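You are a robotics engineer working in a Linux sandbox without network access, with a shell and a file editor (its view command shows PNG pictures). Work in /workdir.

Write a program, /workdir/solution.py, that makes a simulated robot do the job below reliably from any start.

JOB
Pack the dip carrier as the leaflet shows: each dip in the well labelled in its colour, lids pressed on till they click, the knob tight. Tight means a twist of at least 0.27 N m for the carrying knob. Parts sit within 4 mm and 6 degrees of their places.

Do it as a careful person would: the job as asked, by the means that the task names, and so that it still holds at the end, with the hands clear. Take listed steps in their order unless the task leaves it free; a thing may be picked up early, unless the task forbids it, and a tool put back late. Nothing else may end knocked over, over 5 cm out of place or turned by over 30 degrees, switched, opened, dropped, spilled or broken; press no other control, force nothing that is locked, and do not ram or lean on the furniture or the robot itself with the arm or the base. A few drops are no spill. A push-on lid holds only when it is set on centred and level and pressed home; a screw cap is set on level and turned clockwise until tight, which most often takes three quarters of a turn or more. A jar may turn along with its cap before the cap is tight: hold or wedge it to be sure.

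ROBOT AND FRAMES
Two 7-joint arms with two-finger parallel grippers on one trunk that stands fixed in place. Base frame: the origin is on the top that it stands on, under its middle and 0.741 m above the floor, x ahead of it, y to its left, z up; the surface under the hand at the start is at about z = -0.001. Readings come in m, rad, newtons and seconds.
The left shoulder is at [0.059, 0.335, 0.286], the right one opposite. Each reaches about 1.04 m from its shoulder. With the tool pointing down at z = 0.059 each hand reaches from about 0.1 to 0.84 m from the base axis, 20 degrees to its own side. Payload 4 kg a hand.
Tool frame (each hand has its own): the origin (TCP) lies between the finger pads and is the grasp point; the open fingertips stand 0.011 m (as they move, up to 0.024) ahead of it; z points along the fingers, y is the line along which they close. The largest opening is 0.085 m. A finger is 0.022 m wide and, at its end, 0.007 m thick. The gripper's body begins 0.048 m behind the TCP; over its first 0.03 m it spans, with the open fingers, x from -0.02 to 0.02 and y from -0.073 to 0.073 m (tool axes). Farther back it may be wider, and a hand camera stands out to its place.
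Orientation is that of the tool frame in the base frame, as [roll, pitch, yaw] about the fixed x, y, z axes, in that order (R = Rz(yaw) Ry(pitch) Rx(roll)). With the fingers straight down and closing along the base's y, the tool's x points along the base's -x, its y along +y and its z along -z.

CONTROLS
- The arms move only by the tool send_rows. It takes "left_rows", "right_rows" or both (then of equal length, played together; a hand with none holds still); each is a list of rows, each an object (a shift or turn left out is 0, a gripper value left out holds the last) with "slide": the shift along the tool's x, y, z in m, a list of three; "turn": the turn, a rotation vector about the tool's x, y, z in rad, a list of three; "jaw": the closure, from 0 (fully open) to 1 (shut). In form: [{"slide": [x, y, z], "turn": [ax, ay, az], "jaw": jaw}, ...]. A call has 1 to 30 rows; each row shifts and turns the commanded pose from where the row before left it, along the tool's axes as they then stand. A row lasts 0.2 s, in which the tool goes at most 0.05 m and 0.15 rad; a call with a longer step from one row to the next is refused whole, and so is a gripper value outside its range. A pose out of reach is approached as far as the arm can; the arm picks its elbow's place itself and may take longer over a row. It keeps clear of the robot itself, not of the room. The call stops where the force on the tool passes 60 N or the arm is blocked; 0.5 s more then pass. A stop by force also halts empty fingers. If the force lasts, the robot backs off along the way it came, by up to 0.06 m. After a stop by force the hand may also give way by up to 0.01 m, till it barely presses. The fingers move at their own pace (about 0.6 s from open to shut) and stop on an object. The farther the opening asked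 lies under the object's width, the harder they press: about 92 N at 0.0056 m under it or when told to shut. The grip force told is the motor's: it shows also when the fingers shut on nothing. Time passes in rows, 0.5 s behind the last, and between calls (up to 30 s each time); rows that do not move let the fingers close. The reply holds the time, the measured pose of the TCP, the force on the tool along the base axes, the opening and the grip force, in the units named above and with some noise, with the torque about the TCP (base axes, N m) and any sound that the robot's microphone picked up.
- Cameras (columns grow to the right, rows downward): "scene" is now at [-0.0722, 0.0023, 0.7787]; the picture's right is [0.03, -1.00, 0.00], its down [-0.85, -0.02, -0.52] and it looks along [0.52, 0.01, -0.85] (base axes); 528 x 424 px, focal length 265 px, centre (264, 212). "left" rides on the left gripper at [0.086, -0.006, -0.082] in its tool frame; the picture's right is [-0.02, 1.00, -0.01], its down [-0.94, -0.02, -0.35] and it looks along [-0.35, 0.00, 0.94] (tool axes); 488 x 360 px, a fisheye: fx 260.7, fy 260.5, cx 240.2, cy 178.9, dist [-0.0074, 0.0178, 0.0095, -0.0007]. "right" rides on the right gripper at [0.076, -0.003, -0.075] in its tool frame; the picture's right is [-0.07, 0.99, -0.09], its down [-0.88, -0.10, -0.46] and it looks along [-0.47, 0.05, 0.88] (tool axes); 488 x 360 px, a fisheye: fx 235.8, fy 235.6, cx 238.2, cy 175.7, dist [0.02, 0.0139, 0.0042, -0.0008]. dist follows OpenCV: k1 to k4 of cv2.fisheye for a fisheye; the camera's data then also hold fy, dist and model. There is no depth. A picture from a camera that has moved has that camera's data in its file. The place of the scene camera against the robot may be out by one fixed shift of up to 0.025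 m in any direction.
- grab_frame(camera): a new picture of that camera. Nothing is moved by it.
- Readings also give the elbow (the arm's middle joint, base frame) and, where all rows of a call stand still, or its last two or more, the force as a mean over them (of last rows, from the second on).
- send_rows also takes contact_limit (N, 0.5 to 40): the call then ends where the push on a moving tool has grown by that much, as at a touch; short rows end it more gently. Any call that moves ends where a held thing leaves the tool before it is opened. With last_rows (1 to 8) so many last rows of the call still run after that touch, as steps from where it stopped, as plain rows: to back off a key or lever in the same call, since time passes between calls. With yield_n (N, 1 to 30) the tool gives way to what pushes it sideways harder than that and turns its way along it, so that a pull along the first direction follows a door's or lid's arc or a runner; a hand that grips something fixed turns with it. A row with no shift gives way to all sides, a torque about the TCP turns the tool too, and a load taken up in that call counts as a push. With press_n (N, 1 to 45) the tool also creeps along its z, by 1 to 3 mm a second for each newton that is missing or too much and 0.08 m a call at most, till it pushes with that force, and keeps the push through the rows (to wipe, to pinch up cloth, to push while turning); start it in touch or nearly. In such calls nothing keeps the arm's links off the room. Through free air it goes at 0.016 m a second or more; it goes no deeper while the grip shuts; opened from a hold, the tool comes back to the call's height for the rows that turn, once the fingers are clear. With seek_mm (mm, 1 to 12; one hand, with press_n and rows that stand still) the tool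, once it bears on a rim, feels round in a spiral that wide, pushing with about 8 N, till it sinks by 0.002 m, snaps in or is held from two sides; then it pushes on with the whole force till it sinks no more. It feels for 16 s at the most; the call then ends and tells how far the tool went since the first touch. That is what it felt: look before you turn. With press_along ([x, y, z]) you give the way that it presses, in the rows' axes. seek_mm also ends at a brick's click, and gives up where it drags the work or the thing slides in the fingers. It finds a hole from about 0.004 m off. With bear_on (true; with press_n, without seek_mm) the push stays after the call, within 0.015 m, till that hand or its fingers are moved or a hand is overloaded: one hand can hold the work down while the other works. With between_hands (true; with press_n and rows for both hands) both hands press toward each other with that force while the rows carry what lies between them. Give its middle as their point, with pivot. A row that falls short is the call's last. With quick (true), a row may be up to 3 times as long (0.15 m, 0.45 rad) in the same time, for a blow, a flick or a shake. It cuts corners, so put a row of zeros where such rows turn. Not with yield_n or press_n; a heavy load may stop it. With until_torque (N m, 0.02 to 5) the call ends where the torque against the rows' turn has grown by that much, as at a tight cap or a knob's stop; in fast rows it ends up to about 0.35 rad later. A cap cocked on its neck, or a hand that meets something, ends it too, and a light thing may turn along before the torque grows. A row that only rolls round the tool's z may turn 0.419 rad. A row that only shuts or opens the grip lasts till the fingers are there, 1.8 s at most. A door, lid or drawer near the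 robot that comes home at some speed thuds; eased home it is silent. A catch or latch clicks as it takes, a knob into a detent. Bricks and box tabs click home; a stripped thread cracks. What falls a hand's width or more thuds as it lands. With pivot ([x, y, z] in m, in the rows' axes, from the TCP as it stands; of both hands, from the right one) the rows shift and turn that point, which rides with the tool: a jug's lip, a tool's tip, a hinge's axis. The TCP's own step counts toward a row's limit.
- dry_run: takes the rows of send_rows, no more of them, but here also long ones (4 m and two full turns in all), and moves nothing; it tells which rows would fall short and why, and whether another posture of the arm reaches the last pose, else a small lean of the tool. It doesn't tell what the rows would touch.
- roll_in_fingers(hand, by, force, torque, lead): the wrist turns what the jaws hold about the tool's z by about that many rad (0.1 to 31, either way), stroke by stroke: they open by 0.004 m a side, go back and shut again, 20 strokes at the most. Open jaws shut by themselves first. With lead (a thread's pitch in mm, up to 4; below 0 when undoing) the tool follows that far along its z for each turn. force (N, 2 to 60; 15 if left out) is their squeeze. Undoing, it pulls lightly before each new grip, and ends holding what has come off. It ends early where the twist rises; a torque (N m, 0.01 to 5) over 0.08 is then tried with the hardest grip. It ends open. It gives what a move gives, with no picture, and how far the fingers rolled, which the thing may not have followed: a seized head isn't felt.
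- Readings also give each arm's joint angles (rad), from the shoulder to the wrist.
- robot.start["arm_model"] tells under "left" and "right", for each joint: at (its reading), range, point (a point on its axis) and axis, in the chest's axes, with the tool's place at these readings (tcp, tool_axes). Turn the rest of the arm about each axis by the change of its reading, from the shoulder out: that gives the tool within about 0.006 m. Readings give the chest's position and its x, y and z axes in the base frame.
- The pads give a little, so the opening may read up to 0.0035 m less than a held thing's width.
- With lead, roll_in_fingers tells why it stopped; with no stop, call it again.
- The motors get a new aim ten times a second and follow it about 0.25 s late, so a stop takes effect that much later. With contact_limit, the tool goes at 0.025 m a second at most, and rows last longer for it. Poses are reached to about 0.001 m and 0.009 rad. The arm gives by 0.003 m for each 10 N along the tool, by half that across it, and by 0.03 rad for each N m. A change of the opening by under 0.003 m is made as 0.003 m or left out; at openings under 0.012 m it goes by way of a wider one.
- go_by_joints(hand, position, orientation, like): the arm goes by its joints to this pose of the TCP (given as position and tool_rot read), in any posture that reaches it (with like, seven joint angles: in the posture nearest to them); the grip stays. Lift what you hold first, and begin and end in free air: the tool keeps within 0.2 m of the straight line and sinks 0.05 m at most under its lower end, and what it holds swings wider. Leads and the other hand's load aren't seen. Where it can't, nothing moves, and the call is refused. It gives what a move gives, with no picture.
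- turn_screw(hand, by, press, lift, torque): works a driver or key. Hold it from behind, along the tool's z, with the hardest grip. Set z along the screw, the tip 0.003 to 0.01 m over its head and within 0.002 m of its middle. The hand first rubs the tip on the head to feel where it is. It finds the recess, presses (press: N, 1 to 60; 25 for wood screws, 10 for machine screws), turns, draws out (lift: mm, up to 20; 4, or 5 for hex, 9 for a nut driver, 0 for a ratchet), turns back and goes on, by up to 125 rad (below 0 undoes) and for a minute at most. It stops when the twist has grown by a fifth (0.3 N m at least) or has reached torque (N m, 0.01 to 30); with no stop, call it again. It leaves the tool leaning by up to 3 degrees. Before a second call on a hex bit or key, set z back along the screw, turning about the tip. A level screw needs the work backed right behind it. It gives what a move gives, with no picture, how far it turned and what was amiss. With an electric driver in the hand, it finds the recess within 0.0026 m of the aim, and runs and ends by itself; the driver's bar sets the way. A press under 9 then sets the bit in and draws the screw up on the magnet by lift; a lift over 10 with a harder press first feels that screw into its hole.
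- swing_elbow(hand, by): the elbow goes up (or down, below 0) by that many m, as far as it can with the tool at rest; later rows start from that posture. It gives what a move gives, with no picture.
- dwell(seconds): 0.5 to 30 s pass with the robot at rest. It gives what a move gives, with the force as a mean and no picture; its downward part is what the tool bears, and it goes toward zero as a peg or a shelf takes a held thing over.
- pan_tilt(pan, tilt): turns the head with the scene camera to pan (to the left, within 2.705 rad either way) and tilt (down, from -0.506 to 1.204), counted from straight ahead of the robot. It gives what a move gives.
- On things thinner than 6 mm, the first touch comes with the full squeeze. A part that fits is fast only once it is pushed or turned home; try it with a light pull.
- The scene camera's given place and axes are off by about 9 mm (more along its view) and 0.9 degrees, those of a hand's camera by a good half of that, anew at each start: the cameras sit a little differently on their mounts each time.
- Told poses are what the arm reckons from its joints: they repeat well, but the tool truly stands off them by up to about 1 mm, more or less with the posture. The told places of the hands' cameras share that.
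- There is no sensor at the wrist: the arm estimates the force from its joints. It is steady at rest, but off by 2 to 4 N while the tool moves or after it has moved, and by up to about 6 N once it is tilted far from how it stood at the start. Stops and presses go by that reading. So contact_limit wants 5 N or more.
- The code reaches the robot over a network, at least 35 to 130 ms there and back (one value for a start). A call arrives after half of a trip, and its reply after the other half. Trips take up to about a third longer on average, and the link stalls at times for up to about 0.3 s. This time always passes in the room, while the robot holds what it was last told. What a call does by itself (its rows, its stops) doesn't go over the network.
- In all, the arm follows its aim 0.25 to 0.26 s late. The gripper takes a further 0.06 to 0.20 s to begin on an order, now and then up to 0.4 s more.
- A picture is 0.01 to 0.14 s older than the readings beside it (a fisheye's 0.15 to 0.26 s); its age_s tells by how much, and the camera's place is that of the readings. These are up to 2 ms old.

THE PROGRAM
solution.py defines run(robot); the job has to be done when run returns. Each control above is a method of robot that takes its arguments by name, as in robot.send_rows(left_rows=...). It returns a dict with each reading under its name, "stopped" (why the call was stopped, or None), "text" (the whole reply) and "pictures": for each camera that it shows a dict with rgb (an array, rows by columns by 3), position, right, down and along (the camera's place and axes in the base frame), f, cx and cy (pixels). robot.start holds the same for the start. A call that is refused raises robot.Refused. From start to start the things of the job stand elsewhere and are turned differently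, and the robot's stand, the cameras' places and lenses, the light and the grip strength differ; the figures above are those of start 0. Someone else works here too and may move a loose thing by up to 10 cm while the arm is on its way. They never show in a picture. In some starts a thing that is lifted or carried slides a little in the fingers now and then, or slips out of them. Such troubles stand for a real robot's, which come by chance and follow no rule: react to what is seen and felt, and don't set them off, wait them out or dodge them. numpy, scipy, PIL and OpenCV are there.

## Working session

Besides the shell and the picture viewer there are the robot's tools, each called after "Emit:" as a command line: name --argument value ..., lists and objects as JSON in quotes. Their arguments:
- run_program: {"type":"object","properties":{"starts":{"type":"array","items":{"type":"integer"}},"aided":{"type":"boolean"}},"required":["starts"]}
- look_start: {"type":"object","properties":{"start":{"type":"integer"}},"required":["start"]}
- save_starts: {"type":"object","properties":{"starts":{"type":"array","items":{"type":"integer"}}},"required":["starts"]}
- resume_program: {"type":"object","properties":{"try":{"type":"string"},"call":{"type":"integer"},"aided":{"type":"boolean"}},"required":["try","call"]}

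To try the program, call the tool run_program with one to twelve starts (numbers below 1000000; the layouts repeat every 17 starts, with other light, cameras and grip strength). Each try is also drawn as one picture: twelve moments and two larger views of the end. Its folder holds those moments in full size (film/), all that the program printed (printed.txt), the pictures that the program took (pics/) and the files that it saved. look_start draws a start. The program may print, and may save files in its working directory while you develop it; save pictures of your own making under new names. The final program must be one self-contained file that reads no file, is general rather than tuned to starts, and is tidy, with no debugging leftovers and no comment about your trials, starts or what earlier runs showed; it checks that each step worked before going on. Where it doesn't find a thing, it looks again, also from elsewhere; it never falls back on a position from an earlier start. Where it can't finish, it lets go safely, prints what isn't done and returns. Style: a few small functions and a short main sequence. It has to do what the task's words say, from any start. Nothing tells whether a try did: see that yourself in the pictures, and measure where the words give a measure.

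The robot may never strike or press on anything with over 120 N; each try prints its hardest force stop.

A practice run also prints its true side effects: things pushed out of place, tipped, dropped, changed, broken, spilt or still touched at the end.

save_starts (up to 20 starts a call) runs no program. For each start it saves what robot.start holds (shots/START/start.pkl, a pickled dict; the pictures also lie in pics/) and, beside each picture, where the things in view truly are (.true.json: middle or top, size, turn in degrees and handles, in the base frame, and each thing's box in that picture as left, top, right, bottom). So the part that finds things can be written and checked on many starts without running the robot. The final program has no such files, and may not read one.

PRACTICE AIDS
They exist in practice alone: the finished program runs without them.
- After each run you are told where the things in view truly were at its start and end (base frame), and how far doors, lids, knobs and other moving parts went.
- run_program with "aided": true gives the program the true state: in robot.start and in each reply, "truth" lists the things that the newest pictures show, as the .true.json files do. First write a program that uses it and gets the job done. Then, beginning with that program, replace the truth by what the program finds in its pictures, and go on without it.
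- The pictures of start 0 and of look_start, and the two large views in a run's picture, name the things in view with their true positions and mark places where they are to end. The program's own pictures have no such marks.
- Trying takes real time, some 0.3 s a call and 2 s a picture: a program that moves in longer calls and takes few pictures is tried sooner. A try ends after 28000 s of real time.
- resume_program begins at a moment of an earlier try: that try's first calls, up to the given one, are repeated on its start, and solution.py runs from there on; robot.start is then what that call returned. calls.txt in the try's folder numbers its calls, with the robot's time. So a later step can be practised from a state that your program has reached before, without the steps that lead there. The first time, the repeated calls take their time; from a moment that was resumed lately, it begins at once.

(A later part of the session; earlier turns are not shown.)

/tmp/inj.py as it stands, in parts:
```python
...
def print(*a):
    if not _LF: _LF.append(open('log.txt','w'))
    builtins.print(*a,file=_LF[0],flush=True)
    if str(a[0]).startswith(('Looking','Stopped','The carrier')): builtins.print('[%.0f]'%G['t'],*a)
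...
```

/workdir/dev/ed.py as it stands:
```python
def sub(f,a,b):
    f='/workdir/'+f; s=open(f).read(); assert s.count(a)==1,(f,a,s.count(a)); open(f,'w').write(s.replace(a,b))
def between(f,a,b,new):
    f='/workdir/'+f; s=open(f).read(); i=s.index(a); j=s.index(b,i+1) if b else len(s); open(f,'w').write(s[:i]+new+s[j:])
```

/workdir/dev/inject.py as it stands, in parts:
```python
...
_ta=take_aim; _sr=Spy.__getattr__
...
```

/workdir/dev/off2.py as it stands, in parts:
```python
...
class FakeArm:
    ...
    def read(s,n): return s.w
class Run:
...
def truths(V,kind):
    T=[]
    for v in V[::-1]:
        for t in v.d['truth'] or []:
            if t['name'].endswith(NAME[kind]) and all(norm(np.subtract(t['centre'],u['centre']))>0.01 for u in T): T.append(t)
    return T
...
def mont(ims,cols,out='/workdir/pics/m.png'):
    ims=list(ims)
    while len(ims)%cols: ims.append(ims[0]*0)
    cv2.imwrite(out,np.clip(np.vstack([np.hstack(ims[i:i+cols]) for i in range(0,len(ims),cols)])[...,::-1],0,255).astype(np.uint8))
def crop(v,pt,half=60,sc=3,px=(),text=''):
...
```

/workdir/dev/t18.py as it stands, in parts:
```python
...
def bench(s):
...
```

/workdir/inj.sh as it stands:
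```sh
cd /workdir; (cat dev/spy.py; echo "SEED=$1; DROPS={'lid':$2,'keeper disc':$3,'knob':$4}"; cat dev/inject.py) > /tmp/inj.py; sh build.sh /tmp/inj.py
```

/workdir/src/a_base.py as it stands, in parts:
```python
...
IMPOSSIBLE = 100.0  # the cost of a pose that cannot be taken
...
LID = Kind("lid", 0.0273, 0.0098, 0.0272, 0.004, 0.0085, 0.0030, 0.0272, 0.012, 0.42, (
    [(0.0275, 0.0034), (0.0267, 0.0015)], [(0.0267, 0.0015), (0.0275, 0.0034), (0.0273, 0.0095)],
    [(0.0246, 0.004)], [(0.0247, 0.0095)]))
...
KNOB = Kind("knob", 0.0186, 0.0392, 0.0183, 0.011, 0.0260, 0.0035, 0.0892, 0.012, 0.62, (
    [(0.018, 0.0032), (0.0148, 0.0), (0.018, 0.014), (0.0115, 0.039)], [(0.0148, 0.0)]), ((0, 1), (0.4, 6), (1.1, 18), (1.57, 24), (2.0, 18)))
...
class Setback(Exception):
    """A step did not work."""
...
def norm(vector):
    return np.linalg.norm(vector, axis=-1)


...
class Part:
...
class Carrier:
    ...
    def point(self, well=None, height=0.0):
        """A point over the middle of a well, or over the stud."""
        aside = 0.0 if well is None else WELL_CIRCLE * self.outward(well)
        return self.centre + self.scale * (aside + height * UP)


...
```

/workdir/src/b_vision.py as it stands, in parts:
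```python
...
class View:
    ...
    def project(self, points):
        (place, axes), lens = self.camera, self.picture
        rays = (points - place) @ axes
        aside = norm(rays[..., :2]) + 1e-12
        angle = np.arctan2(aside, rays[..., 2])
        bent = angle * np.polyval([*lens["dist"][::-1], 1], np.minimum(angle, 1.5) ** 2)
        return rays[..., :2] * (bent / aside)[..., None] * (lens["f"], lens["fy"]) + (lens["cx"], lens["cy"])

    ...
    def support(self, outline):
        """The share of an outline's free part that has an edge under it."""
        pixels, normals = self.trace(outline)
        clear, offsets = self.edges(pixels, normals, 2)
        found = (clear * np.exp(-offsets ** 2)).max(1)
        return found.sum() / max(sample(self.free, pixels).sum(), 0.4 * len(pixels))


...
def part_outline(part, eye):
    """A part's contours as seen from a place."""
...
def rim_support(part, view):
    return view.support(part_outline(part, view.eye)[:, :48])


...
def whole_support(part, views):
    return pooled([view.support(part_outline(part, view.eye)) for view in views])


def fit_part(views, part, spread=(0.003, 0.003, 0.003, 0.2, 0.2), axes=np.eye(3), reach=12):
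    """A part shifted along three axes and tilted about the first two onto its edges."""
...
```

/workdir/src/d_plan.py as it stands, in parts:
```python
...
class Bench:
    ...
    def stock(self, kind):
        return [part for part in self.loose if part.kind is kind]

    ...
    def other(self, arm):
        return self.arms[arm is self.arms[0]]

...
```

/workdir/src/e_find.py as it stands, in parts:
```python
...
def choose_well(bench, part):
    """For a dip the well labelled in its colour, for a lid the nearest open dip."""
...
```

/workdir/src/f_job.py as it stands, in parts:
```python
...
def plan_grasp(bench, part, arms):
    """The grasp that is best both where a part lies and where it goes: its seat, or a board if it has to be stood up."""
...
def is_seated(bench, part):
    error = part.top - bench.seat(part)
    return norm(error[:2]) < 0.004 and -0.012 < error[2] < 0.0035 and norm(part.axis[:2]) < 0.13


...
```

```bash
cd /workdir && grep -v "inhand\|^cal\|grip\|^carrier\|seated\|^survey" runs/035_start18/log.txt | sed -n '7,$p' | cut -c1-210
```

```text
[380 c245 v56] lid well 3 left [ 0.2925 -0.0929  0.0131] tilt 0.0 lean -0.0 cost 0.0 ledge 0 dip lid err [-0.5  0.1  0.4] tilt 0
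[391 c253] DROP lid row 6/13 [0.3491 0.0866 0.0992] [([0.333, 0.07, 0.029], 29)]
Looking again, since dropped on purpose.
   fallen [(('lid', 429, 218, 33, 0.4, 43), 'err [ 96.  145.2   1.4] tilt 29'), (('lid', 330, 69, 32, 0.46, 30), 'err [ 0.1  0.1 -0.8] tilt 29')]
[439 c280 v64] lid well 3 left [0.3293 0.0701 0.0352] tilt 30.9 lean -0.0 cost 3.0 ledge 0 dip lid err [-1.3  0.1  2.2] tilt 29
     pressed [-1.5, 2.0, 17.0] seat 1.7 touch 9.7
[482 c312 v68] lid well 4 left [ 0.4022 -0.0817  0.0125] tilt 0.0 lean -0.0 cost 0.0 ledge 0 dip lid err [-0.8  0.3 -0.2] tilt 0
[492 c320] DROP lid row 4/14 [0.3859 0.0362 0.0994] [([0.407, -0.034, -0.002], 0)]
Looking again, since dropped on purpose.
[551 c354 v76] lid well 4 right [ 0.414  -0.1799  0.0133] tilt 0.0 lean -0.0 cost 0.0 ledge 0 dip lid err [0.  0.1 0.6] tilt 0
[561 c362] DROP lid row 2/13 [ 0.4074 -0.0411  0.0994] [([0.411, -0.048, 0.005], 16)]
Looking again, since dropped on purpose.
   fallen []
   fallen [(('lid', 407, -31, 4, 0.47, 0), 'err [0.7 1.1 1.3] tilt 0')]
[628 c395 v88] lid well 4 right [ 0.3636 -0.2491  0.0136] tilt 0.0 lean -0.0 cost 0.0 ledge 0 dip lid err [ 0.6 -0.1  0.9] tilt 0
[639 c403] DROP lid row 7/16 [0.3843 0.0324 0.0997] [([0.331, -0.018, -0.002], 0)]
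Looking again, since dropped on purpose.
   fallen [(('lid', 411, -48, 10, 0.45, 16), 'err [-0.   0.4  1.3] tilt 16')]
   fallen []
   fallen [(('lid', 418, -61, 21, 0.5, 47), 'err [ 7.8 -9.6 13.3] tilt 16')]
[737 c450 v104] lid well 4 right [ 0.4942 -0.2605  0.013 ] tilt 0.0 lean -0.0 cost 0.1 ledge 0 dip lid err [ 0.2 -0.5  0.3] tilt 0
     pressed [-1.0, -3.6, 26.1] seat 2.7 touch 10.0
[781 c481 v108] lid well 2 right [ 0.3314 -0.0181  0.004 ] tilt 0.0 lean -0.0 cost 0.2 ledge 0 dip lid err [ 0.4 -0.1  1.3] tilt 0
     pressed [-0.2, -5.8, 25.3] seat 2.0 touch 10.2
[828 c515 v112] lid well 5 right [ 0.2983 -0.2219  0.0134] tilt 0.0 lean -0.0 cost 1.2 ledge 0 dip lid err [0.3 0.1 0.7] tilt 0
     pressed [-3.4, -4.2, 29.3] seat 0.7 touch 10.4
     STRAYS v116 [ 0.4077 -0.0321] [('lid', 411, -48, 10, 0.48, 12)]
[879 c551 v116] lid well 0 right [ 0.4076 -0.0322  0.0035] tilt 0.0 lean -0.0 cost 0.2 ledge 2 dip lid err [0.6 0.8 0.8] tilt 0
     pressed [-2.6, -4.1, 26.5] seat 0.4 touch 1.8
Looking again, since the lid is not where it was.
   fallen []
   fallen []
   fallen [(('lid', 471, 143, 47, 0.77, 0), 'err [-1.   0.   1.6] tilt 0')]
[1024 c628 v135] lid well 1 left [0.4709 0.1426 0.0458] tilt 0.0 lean -0.0 cost 0.4 ledge 0 dip lid err [-1.1 -0.4  0.1] tilt 0
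     pressed [-5.0, -0.3, 33.1] seat 0.2 touch 11.0
[1076 c665 v139] keeper disc well None left [0.53   0.3168 0.018 ] tilt 0.0 lean -0.0 cost 0.9 ledge 0 keeper  err [ 0.  -0.2  0.5] tilt 0
[1088 c673] DROP keeper disc row 15/31 [0.4267 0.1759 0.1073] [([0.467, 0.208, 0.03], 36)]
Looking again, since dropped on purpose.
   fallen [(('kee', 467, 211, 35, 0.67, 36), 'err [-0.7 -0.7 -0.6] tilt 36')]
[1135 c699 v147] keeper disc well None left [0.4675 0.2114 0.0358] tilt 36.3 lean -0.0 cost 1.7 ledge 0 keeper  err [-0.9 -0.8 -0.3] tilt 36
[1190 c732 v152] knob well None right [ 0.4842 -0.1868  0.0409] tilt 0.0 lean -0.0 cost 0.0 ledge 0 carryin err [0.2 0.2 0.1] tilt 0
[1201 c740] DROP knob row 3/15 [ 0.4432 -0.0172  0.1165] [([0.479, -0.116, 0.022], 0)]
Looking again, since dropped on purpose.
[1232 c763 v160] knob well None right [ 0.4795 -0.1161  0.0408] tilt 0.0 lean -0.0 cost 0.0 ledge 0 carryin err [ 0.5 -0.1  0. ] tilt 0
[1279 c792] braced left [-5.8, -0.5, 26.1] short 9.3
[1291 c798 v164] knob well None right [0.4134 0.1157 0.098 ] tilt 0.0 lean 0.0 cost 0.0 ledge 0 carryin err [ 0.4 -0.3  0.1] tilt 0
     wring 0.58 [0.51, 0.7] ('rel', 160.0, 'carrier', -109.0, [0.413, 0.116])
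     wring 0.78 [0.75] ('rel', 164.0, 'carrier', -109.0, [0.413, 0.116])
The carrier is packed and its knob is tight.
cpu 181 elbow aside/back/j3 [0.5272 0.     0.979 ] resets 27
```

```bash
cd /workdir && grep "^survey" runs/035_start18/log.txt | sed -n '3,9p' | cut -c1-300; cat > /tmp/a.py <<'E'
exec(open('/workdir/dev/off2.py').read())
R=Run('035_start18'); ims=[]
for i in (70,71,72,73,82,83,84,85):
    v=R.v(i); g=Part(LID,v.carrier.scale,np.array([.4076,-.0322,.0035])); print(v.d['tag'],rim_support(g,v),v.support(part_outline(g,v.eye)))
    ims.append(crop(v,g.top,45,3))
mont(ims,4)
E
python3 /tmp/a.py
```

```text
survey v62 [0.3491 0.0866] [('lid', 402, -81, 11, 0.7, 2)]
survey v74 [0.3859 0.0362] [('lid', 413, -180, 11, 0.85, 1), ('lid', 407, -34, 2, 0.74, 1)]
survey v82 [ 0.4074 -0.0411] [('kno', 483, -186, 41, 0.78, 1), ('lid', 362, -248, 12, 0.82, 1), ('lid', 297, -221, 13, 0.75, 1), ('lid', 411, -48, 9, 0.43, 15)]
survey v86 [ 0.3875 -0.1593] [('kno', 484, -186, 41, 0.77, 0), ('lid', 494, -259, 13, 0.83, 0), ('lid', 362, -248, 13, 0.87, 0), ('lid', 297, -221, 12, 0.76, 1), ('lid', 411, -48, 9, 0.51, 11)]
survey v94 [0.3843 0.0324] [('lid', 330, -17, 2, 0.49, 2), ('lid', 407, -31, 3, 0.49, 1)]
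survey v98 [ 0.3875 -0.1593] [('kno', 484, -186, 40, 0.75, 0), ('lid', 494, -259, 13, 0.82, 0), ('lid', 297, -221, 13, 0.75, 0), ('lid', 331, -17, 4, 0.49, 1), ('lid', 411, -47, 9, 0.47, 13)]
survey v102 [0.4125 0.1163] [('lid', 329, -18, 2, 0.39, 1), ('lid', 407, -31, 4, 0.51, 2)]
survey<search 0.5358078887428767 0.42430019206677283
survey<search 0.34737116995485967 0.2805153847650523
survey<search 0.39785293249179937 0.35402366235696797
survey<search 0.35615036059658206 0.3385571095540712
survey<search 0.5537795459750859 0.35692234385213134
survey<search 0.3397515044374925 0.30589192594725007
survey<search 0.17104275154290907 0.2558816408841447
survey<search 0.43787904124523563 0.33920227864400826
```

View /workdir/pics/m.png

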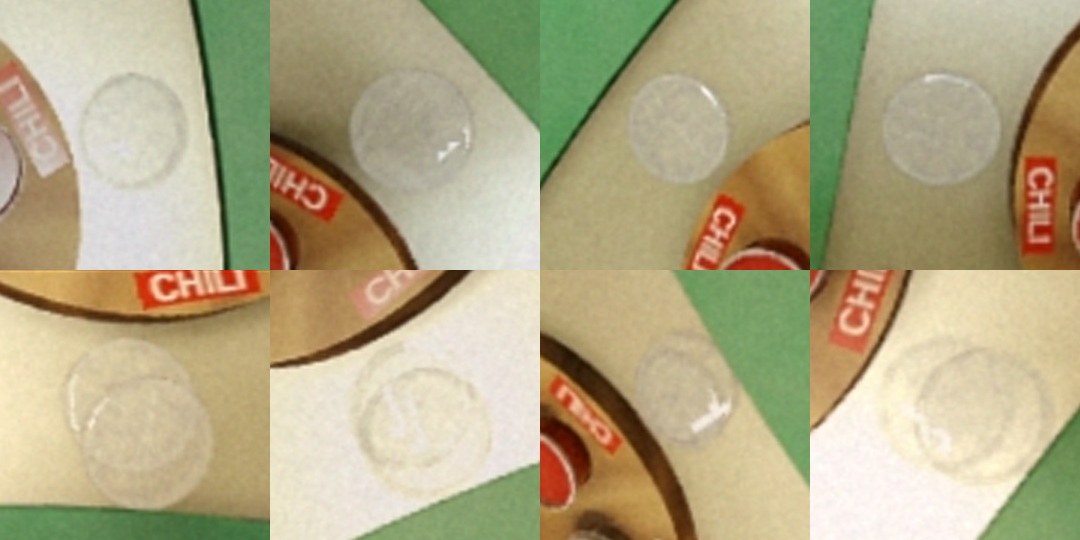

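```bash
cd /workdir && python3 - <<'E'
exec(open('/workdir/dev/ed.py').read())
F='src/f_job.py'
between(F,'def pack_next','    arm = plan_grasp(bench, part, bench.arms)','''def choose_part(bench, kind):
    """The loose part to go on with: one that is on the carrier already, else the handiest one with none on top of it."""
    def effort(part):
        under = any(norm((other.top - part.top)[:2]) < 0.9 * part.width and other.top[2] > part.top[2] for other in bench.loose)
        away = norm(part.top - bench.carrier.centre) > 0.14
        return plan_grasp(bench, part, bench.arms)[1] + 60 * (away + under) - 10 * IMPOSSIBLE * is_seated(bench, part)

    if not bench.stock(kind):
        raise Setback(f"no loose {kind.name} is to be seen")
    for part in bench.stock(kind):
        part.well = choose_well(bench, part)
    return min(bench.stock(kind), key=effort)


def pack_next(bench, kind):
    """Bring a loose part of a kind to its place and make it fast."""
    part = choose_part(bench, kind)
''')
E
cat >> dev/inject.py <<'E'
_so=set_on
def set_on(bench,part,arm,hold):
    if part.kind is LID and G.setdefault('flip',FLIP)>0:
        G['flip']-=1; print('FLIP on purpose c%d'%G['n']); _ta(bench,part,arm,hold); return False
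    return _so(bench,part,arm,hold)
E
sed -i 's/SEED=$1;/SEED=$1; FLIP=${5:-0};/' inj.sh; sh inj.sh 0 2 0 2 1
```

```text
1497 solution.py
```

Emit:
run_program --starts '[20]' --aided true

```text
start 20: the program ran to its end; ended at 2917 s after 1398 calls; force stops 0; side effects: none; picture: runs/036_start20/film.png
truly, at the start (base frame, m): dip carrier middle [0.347, 0.028, 0.029], turned -86.0 degrees; barbecue dip middle [0.196, 0.415, 0.018], turned 4.0 degrees; garlic dip middle [0.415, 0.388, 0.018], turned 89.0 degrees; chili dip middle [0.254, 0.239, 0.018], turned 54.0 degrees; mustard dip middle [0.2, 0.301, 0.018], turned 146.0 degrees; herb dip middle [0.321, 0.223, 0.018], turned 103.0 degrees; curry dip middle [0.31, 0.317, 0.018], turned -47.0 degrees; keeper disc middle [0.408, 0.264, 0.008], turned -127.0 degrees; dip lid middle [0.48, -0.305, 0.005], turned 138.0 degrees; dip lid middle [0.461, -0.198, 0.005], turned 110.0 degrees; dip lid middle [0.29, -0.385, 0.005], turned 15.0 degrees; dip lid middle [0.367, -0.201, 0.005], turned 16.0 degrees; dip lid middle [0.337, -0.298, 0.005], turned -45.0 degrees; dip lid middle [0.437, -0.372, 0.005], turned -7.0 degrees; carrying knob middle [0.257, -0.223, 0.02], turned 139.0 degrees; dip leaflet middle [0.609, 0.051, 0.123], turned -84.0 degrees
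truly, at the end (base frame, m): dip carrier middle [0.347, 0.028, 0.029], turned -86.0 degrees; barbecue dip middle [0.276, 0.024, 0.014], turned -132.0 degrees; garlic dip middle [0.316, -0.035, 0.014], turned 21.0 degrees; chili dip middle [0.388, -0.031, 0.014], turned 31.0 degrees; mustard dip middle [0.419, 0.033, 0.014], turned 93.0 degrees; herb dip middle [0.379, 0.092, 0.014], turned 66.0 degrees; curry dip middle [0.306, 0.088, 0.014], turned -86.0 degrees; keeper disc middle [0.348, 0.029, 0.045], turned -172.0 degrees; dip lid middle [0.316, -0.035, 0.031], turned 138.0 degrees; dip lid middle [0.419, 0.033, 0.031], turned 111.0 degrees; dip lid middle [0.306, 0.088, 0.031], turned 83.0 degrees; dip lid middle [0.379, 0.092, 0.031], turned 166.0 degrees; dip lid middle [0.276, 0.024, 0.031], turned 23.0 degrees; dip lid middle [0.388, -0.031, 0.031], turned 44.0 degrees; carrying knob middle [0.342, 0.086, 0.056], turned 80.0 degrees; dip leaflet middle [0.609, 0.051, 0.123], turned -84.0 degrees
[513] Looking again, since the lid does not go down on its seat.
[580] Looking again, since dropped on purpose.
[668] Looking again, since dropped on purpose.
[965] Looking again, since the lid does not go down on its seat.
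[1169] Looking again, since dropped on purpose.
[1211] Looking again, since dropped on purpose.
[1501] Looking again, since the knob is not where it was.
[1772] Looking again, since no loose knob is to be seen.
[2071] Looking again, since no loose knob is to be seen.
[2255] Looking again, since the knob is not where it was.
[2641] Looking again, since the knob is not where it was.
[2779] Looking again, since the knob is not where it was.
[2859] Looking again, since the knob is not where it was.
[2915] Looking again, since left hand out of reach, approached as far as the arm can: row 8 (row 8: joint 6 at its end (1 is at the shoulder); short by 0.004 m and 0.017 rad).
[2915] Stopped, since a knob could not be packed in 10 attempts. Not done: 1 x knob.
```

```bash
cd /workdir && cat > lg.sh <<'E'
grep -v "inhand\|^cal\|grip\|^carrier\|seated\|^survey\| dip well\|pressed\|on purpose\.\|^cpu" /workdir/runs/$1/log.txt | sed "s/; the commanded pose is now the measured one//; s/'<genexpr>', 'send', //; s/'follow', '_w', //; s/ ledge 0//; s/well None //" | cut -c1-${2:-210}
E
sh lg.sh 036_start20
```

```text
[435 c271 v56] lid well 5 right [ 0.3669 -0.2009  0.0103] tilt 0.0 lean -0.0 cost 0.0 dip lid err [-0.1  0.1  0.3] tilt 0
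FLIP on purpose c276
[496 c309] handed over short -0.4
[513 c321] put down left [0.4153 0.3889 0.0111] short 2.1
Looking again, since the lid does not go down on its seat.
[568 c350 v66] lid well 5 right [ 0.4615 -0.198   0.0105] tilt 0.0 lean 0.1 cost 0.4 dip lid err [ 0.5 -0.   0.5] tilt 0
[578 c358] DROP lid row 0/13 [ 0.4327 -0.1496  0.1031] [([0.457, -0.189, 0.005], 0)]
[611 c381 v74] lid well 5 right [ 0.4376 -0.3721  0.0104] tilt 0.0 lean -0.0 cost 0.0 dip lid err [ 0.6 -0.1  0.4] tilt 0
[656 c415 v78] lid well 4 right [ 0.4799 -0.3049  0.0103] tilt 0.0 lean -0.0 cost 0.0 dip lid err [-0.1  0.1  0.3] tilt 0
[665 c423] DROP lid row 0/17 [ 0.4574 -0.2342  0.1019] [([0.478, -0.316, 0.005], 0)]
[701 c446 v86] lid well 4 right [ 0.4782 -0.3157  0.0104] tilt 0.0 lean -0.0 cost 0.0 dip lid err [0.2 0.3 0.4] tilt 0
[746 c480 v90] lid well 0 right [ 0.4578 -0.1889  0.0107] tilt 0.0 lean -0.0 cost 0.1 dip lid err [0.8 0.1 0.7] tilt 0
[786 c509 v94] lid well 3 right [ 0.3376 -0.2985  0.0102] tilt 0.0 lean -0.0 cost 0.0 dip lid err [ 0.6 -0.5  0.2] tilt 0
[845 c548 v98] lid well 1 left [0.4151 0.3912 0.0135] tilt 0.0 lean -0.0 cost 0.0 dip lid err [1.1 0.2 3.5] tilt 180
[947 c624] handed over short 0.0
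[965 c636] put down right [ 0.3669 -0.2009  0.0109] short 0.8
Looking again, since the lid does not go down on its seat.
[996 c656 v112] lid well 1 right [ 0.3658 -0.2011  0.0105] tilt 0.0 lean -0.0 cost 0.0 dip lid err [ 0.8 -0.1  0.5] tilt 0
[1045 c692 v116] lid well 2 right [ 0.2904 -0.385   0.0106] tilt 0.0 lean -0.1 cost 0.8 dip lid err [0.4 0.  0.6] tilt 0
   [1079 s call 718] ['stopped in row 4 (right hand): the held thing left the tool'] ['line', 'back_off']
[1108 c733 v120] keeper disc left [0.4082 0.2644 0.0166] tilt 0.0 lean -0.0 cost 0.0 keeper  err [0.2 0.4 0.6] tilt 0
[1157 c765 v125] knob right [ 0.2578 -0.2228  0.04  ] tilt 0.0 lean -0.1 cost 0.9 carryin err [0.8 0.2 0. ] tilt 0
[1166 c773] DROP knob row 0/14 [ 0.2888 -0.1698  0.1214] [([0.256, -0.224, 0.02], 0)]
[1198 c797 v133] knob right [ 0.2565 -0.2244  0.0397] tilt 0.0 lean -0.1 cost 1.0 carryin err [ 0.5 -0.4 -0.2] tilt 0
[1209 c805] DROP knob row 7/14 [0.336  0.0131 0.121 ] []
   fallen []
   fallen []
   fallen []
   fallen [(('kno', 331, -110, -5, 0.4, 122), '')]
   fallen []
   fallen []
   fallen []
Looking again, since the knob is not where it was.
   fallen []
   fallen []
   fallen []
   fallen []
   fallen []
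   fallen []
   fallen []
Looking again, since no loose knob is to be seen.
   fallen []
   fallen []
   fallen []
   fallen []
   fallen []
   fallen []
   fallen []
Looking again, since no loose knob is to be seen.
   fallen []
   fallen []
   fallen []
Looking again, since the knob is not where it was.
   fallen []
   fallen [(('kno', 337, -113, 26, 0.44, 11), '')]
   fallen []
   fallen [(('kno', 331, -118, -5, 0.37, 128), '')]
   fallen []
   fallen []
   fallen []
[2564 c1209 v273] knob left [ 0.3408 -0.1154  0.0216] tilt 0.0 lean -0.0 cost 0.0 
[2614 c1241] braced right [1.8, -2.6, 26.1] short 10.1
Looking again, since the knob is not where it was.
[2700 c1283 v285] knob left [0.3472 0.0278 0.0977] tilt 0.0 lean -0.0 cost 0.4 carryin err [ 0.2 -1.2 -9.3] tilt 180
[2751 c1315] braced right [0.8, -3.7, 26.6] short 10.2
Looking again, since the knob is not where it was.
[2834 c1356 v297] knob left [0.3488 0.0282 0.0971] tilt 7.7 lean -0.0 cost 0.4 carryin err [-0.9 -1.9 -9.6] tilt 180
Looking again, since the knob is not where it was.
   fallen [(('kno', 356, 75, 64, 0.51, 61), 'err [-0.  -0.3 -0.6] tilt 63')]
   [2915 s call 1396] ['left hand out of reach, approached as far as the arm can: row 8 (row 8: joint 6 at its end (1 is at the shoulder); short by 0.004 m and 0.017 rad)'] ['sweep', 'travel']
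Looking again, since left hand out of reach, approached as far as the arm can: row 8 (row 8: joint 6 at its end (1 is at the shoulder); short by 0.004 m and 0.017 rad).
Stopped, since a knob could not be packed in 10 attempts. Not done: 1 x knob.
   [2916 s call 1397] ['left hand out of reach, approached as far as the arm can: row 1 (row 1: joint 6 at its end (1 is at the shoulder); short by 0.007 m and 0.0 rad)'] ['line', 'back_off']
   [2917 s call 1398] ['left hand out of reach, approached as far as the arm can: row 1 (row 1: joint 6 at its end (1 is at the shoulder); short by 0.005 m and 0.017 rad)'] ['line', 'back_off']
```

```bash
cd /workdir && cat > /tmp/a.py <<'E'
exec(open('/workdir/dev/off2.py').read())
R=Run('036_start20'); ims=[]
UK=replace(KNOB,contours=([(0.0185,0.0242),(0.0185,0.036)],[(0.012,0.0)],[(0.004,0.0)]))
V=[R.v(i) for i in (271,272,273)]; sc=V[0].carrier.scale
g=fit_part(V,Part(UK,sc,np.array([.3408,-.1154,.031]))); print(g.top,g.axis,g.support,whole_support(g,V),V[0].carrier.point(None,-.019),truths(V,KNOB))
ims=[crop(v,g.top,60,3) for v in V]+[crop(v,g.top,60,3,[v.project(part_outline(g,v.eye)[0])]) for v in V]
mont(ims,3)
E
python3 /tmp/a.py; cat dev/t18.py
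```

```text
[ 0.34   -0.116   0.0308] [ 0.0011 -0.0231  0.9997] 0.5587098565324643 0.5530985122126082 [ 0.3477  0.0281 -0.0096] []
"""offline feasibility of all stances"""
import sys,pickle,json,glob,types; sys.path.insert(0,'/workdir')
exec(''.join(open(f).read() for f in sorted(glob.glob('/workdir/src/*.py'))))
np.set_printoptions(precision=2,suppress=True,linewidth=200)
NAME={POT:' dip',LID:'dip lid',DISC:'disc',KNOB:'knob'}
def bench(s):
    T=[]
    for c in('scene','left','right'):
        for t in json.load(open(f'/workdir/shots/{s}/pics/000_{c}.true.json'))['things']:
            if all(t['name']!=u['name'] or norm(np.subtract(t['centre'],u['centre']))>.005 for u in T): T.append(t)
    g=lambda n:np.array([t['centre'] for t in T if t['name'].endswith(n)])
    c=g('carrier')[0]-(0,0,0.019); bl=g('pot board')
    side=(bl[0]-c) if len(bl) else g(' dip').mean(0)-g('dip lid').mean(0); side[2]=0; side/=norm(side)
    B=Bench(types.SimpleNamespace(start=pickle.load(open(f'/workdir/shots/{s}/start.pkl','rb'))))
    B.carrier=Carrier(c,0,1.03); B.middle=B.carrier.point(None,-.019); B.back=np.cross(side,UP)
    B.boards = {kind: BOARD_DISTANCE * (side if kind in (POT, DISC) else -side) + B.middle for kind in KINDS}
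    for a in B.arms:
        def sw(p,o=None,a=a): a.aim=p[-1]
        a.sweep=sw; a.picture=lambda a=a: types.SimpleNamespace(camera=(a.aim[0]+a.aim[1]@HAND_CAMERA,))
    return B,[Part(k,1.03,p+k.height/2*UP) for k in KINDS for p in g(NAME[k])]
def ok(f):
    try: return f()
    except Setback: return None
if __name__=='__main__':
  for s in map(int,sys.argv[1:]):
    B,P=bench(s); o=[]
    o.append('cal %s'%[sum(ok(lambda:B.look(a,B.carrier.centre,off,l,t)) is None for t,l,off in CALIBRATION_VIEWS) for a in B.arms])
    sv=[]
    for k in(POT,LID):
        b=B.boards[k]
        for m in(b,B.carrier.centre,b-.15*B.back,1.5*b-.5*B.middle):
            V=[];a=B.nearest(m)
            for tw,y in((0.8, 0.09), (0.8, -0.09), (-0.8, -0.09), (-0.8, 0.09)):
                v=ok(lambda:B.look(a,m,(-.02,y,.22),0,tw,earlier=V)); V+=[v]*(v is not None)
            sv.append(len(V))
    B.loose=P; bad=[]
    for p in P:
        p.well=3 if p.kind in(POT,LID) else None
        st=plan_grasp(B,p,B.arms); a=st.arm
        v=ok(lambda:B.look(a,p.top,(.04,.06,.09))); w=v and ok(lambda:B.look(a,p.top,(.04,-.06,.09),twist=a.polar(*a.aim)[3],earlier=[v]))
        bl=norm(v.camera[0]-w.camera[0]) if w else -1
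        if st.cost>9 or bl<0.07: bad.append('%s %s %s c%.0f b%.2f'%(p.kind.name[:4],p.top[:2],a.side[0],st.cost,bl))
    B.loose=[]; br=[]
    B.packed=[Part(k,1.03,None,well=w) for k in(POT,LID) for w in WELLS]+[Part(DISC,1.03,None)]
    for a in B.arms: a.parked=False
    for yaw in np.radians(np.arange(0,60,12)):
        B.note_carrier(replace(B.carrier,yaw=yaw)); knob=Part(KNOB,1.03,B.carrier.point(None,KNOB.seat)); B.loose=[knob]
        r=[(B.stance(a,Hold.grasping(knob,0),knob.top,twist=2.25).cost,plan_bracing(B,B.other(a))[1].cost,a.side[0]) for a in B.arms]
        br.append('%.0f+%.0f%s'%min(r,key=lambda e:e[0]+e[1]))
    print(s,B.carrier.centre[:2],*o,'survey',sv,'brace',*br,bad)
```

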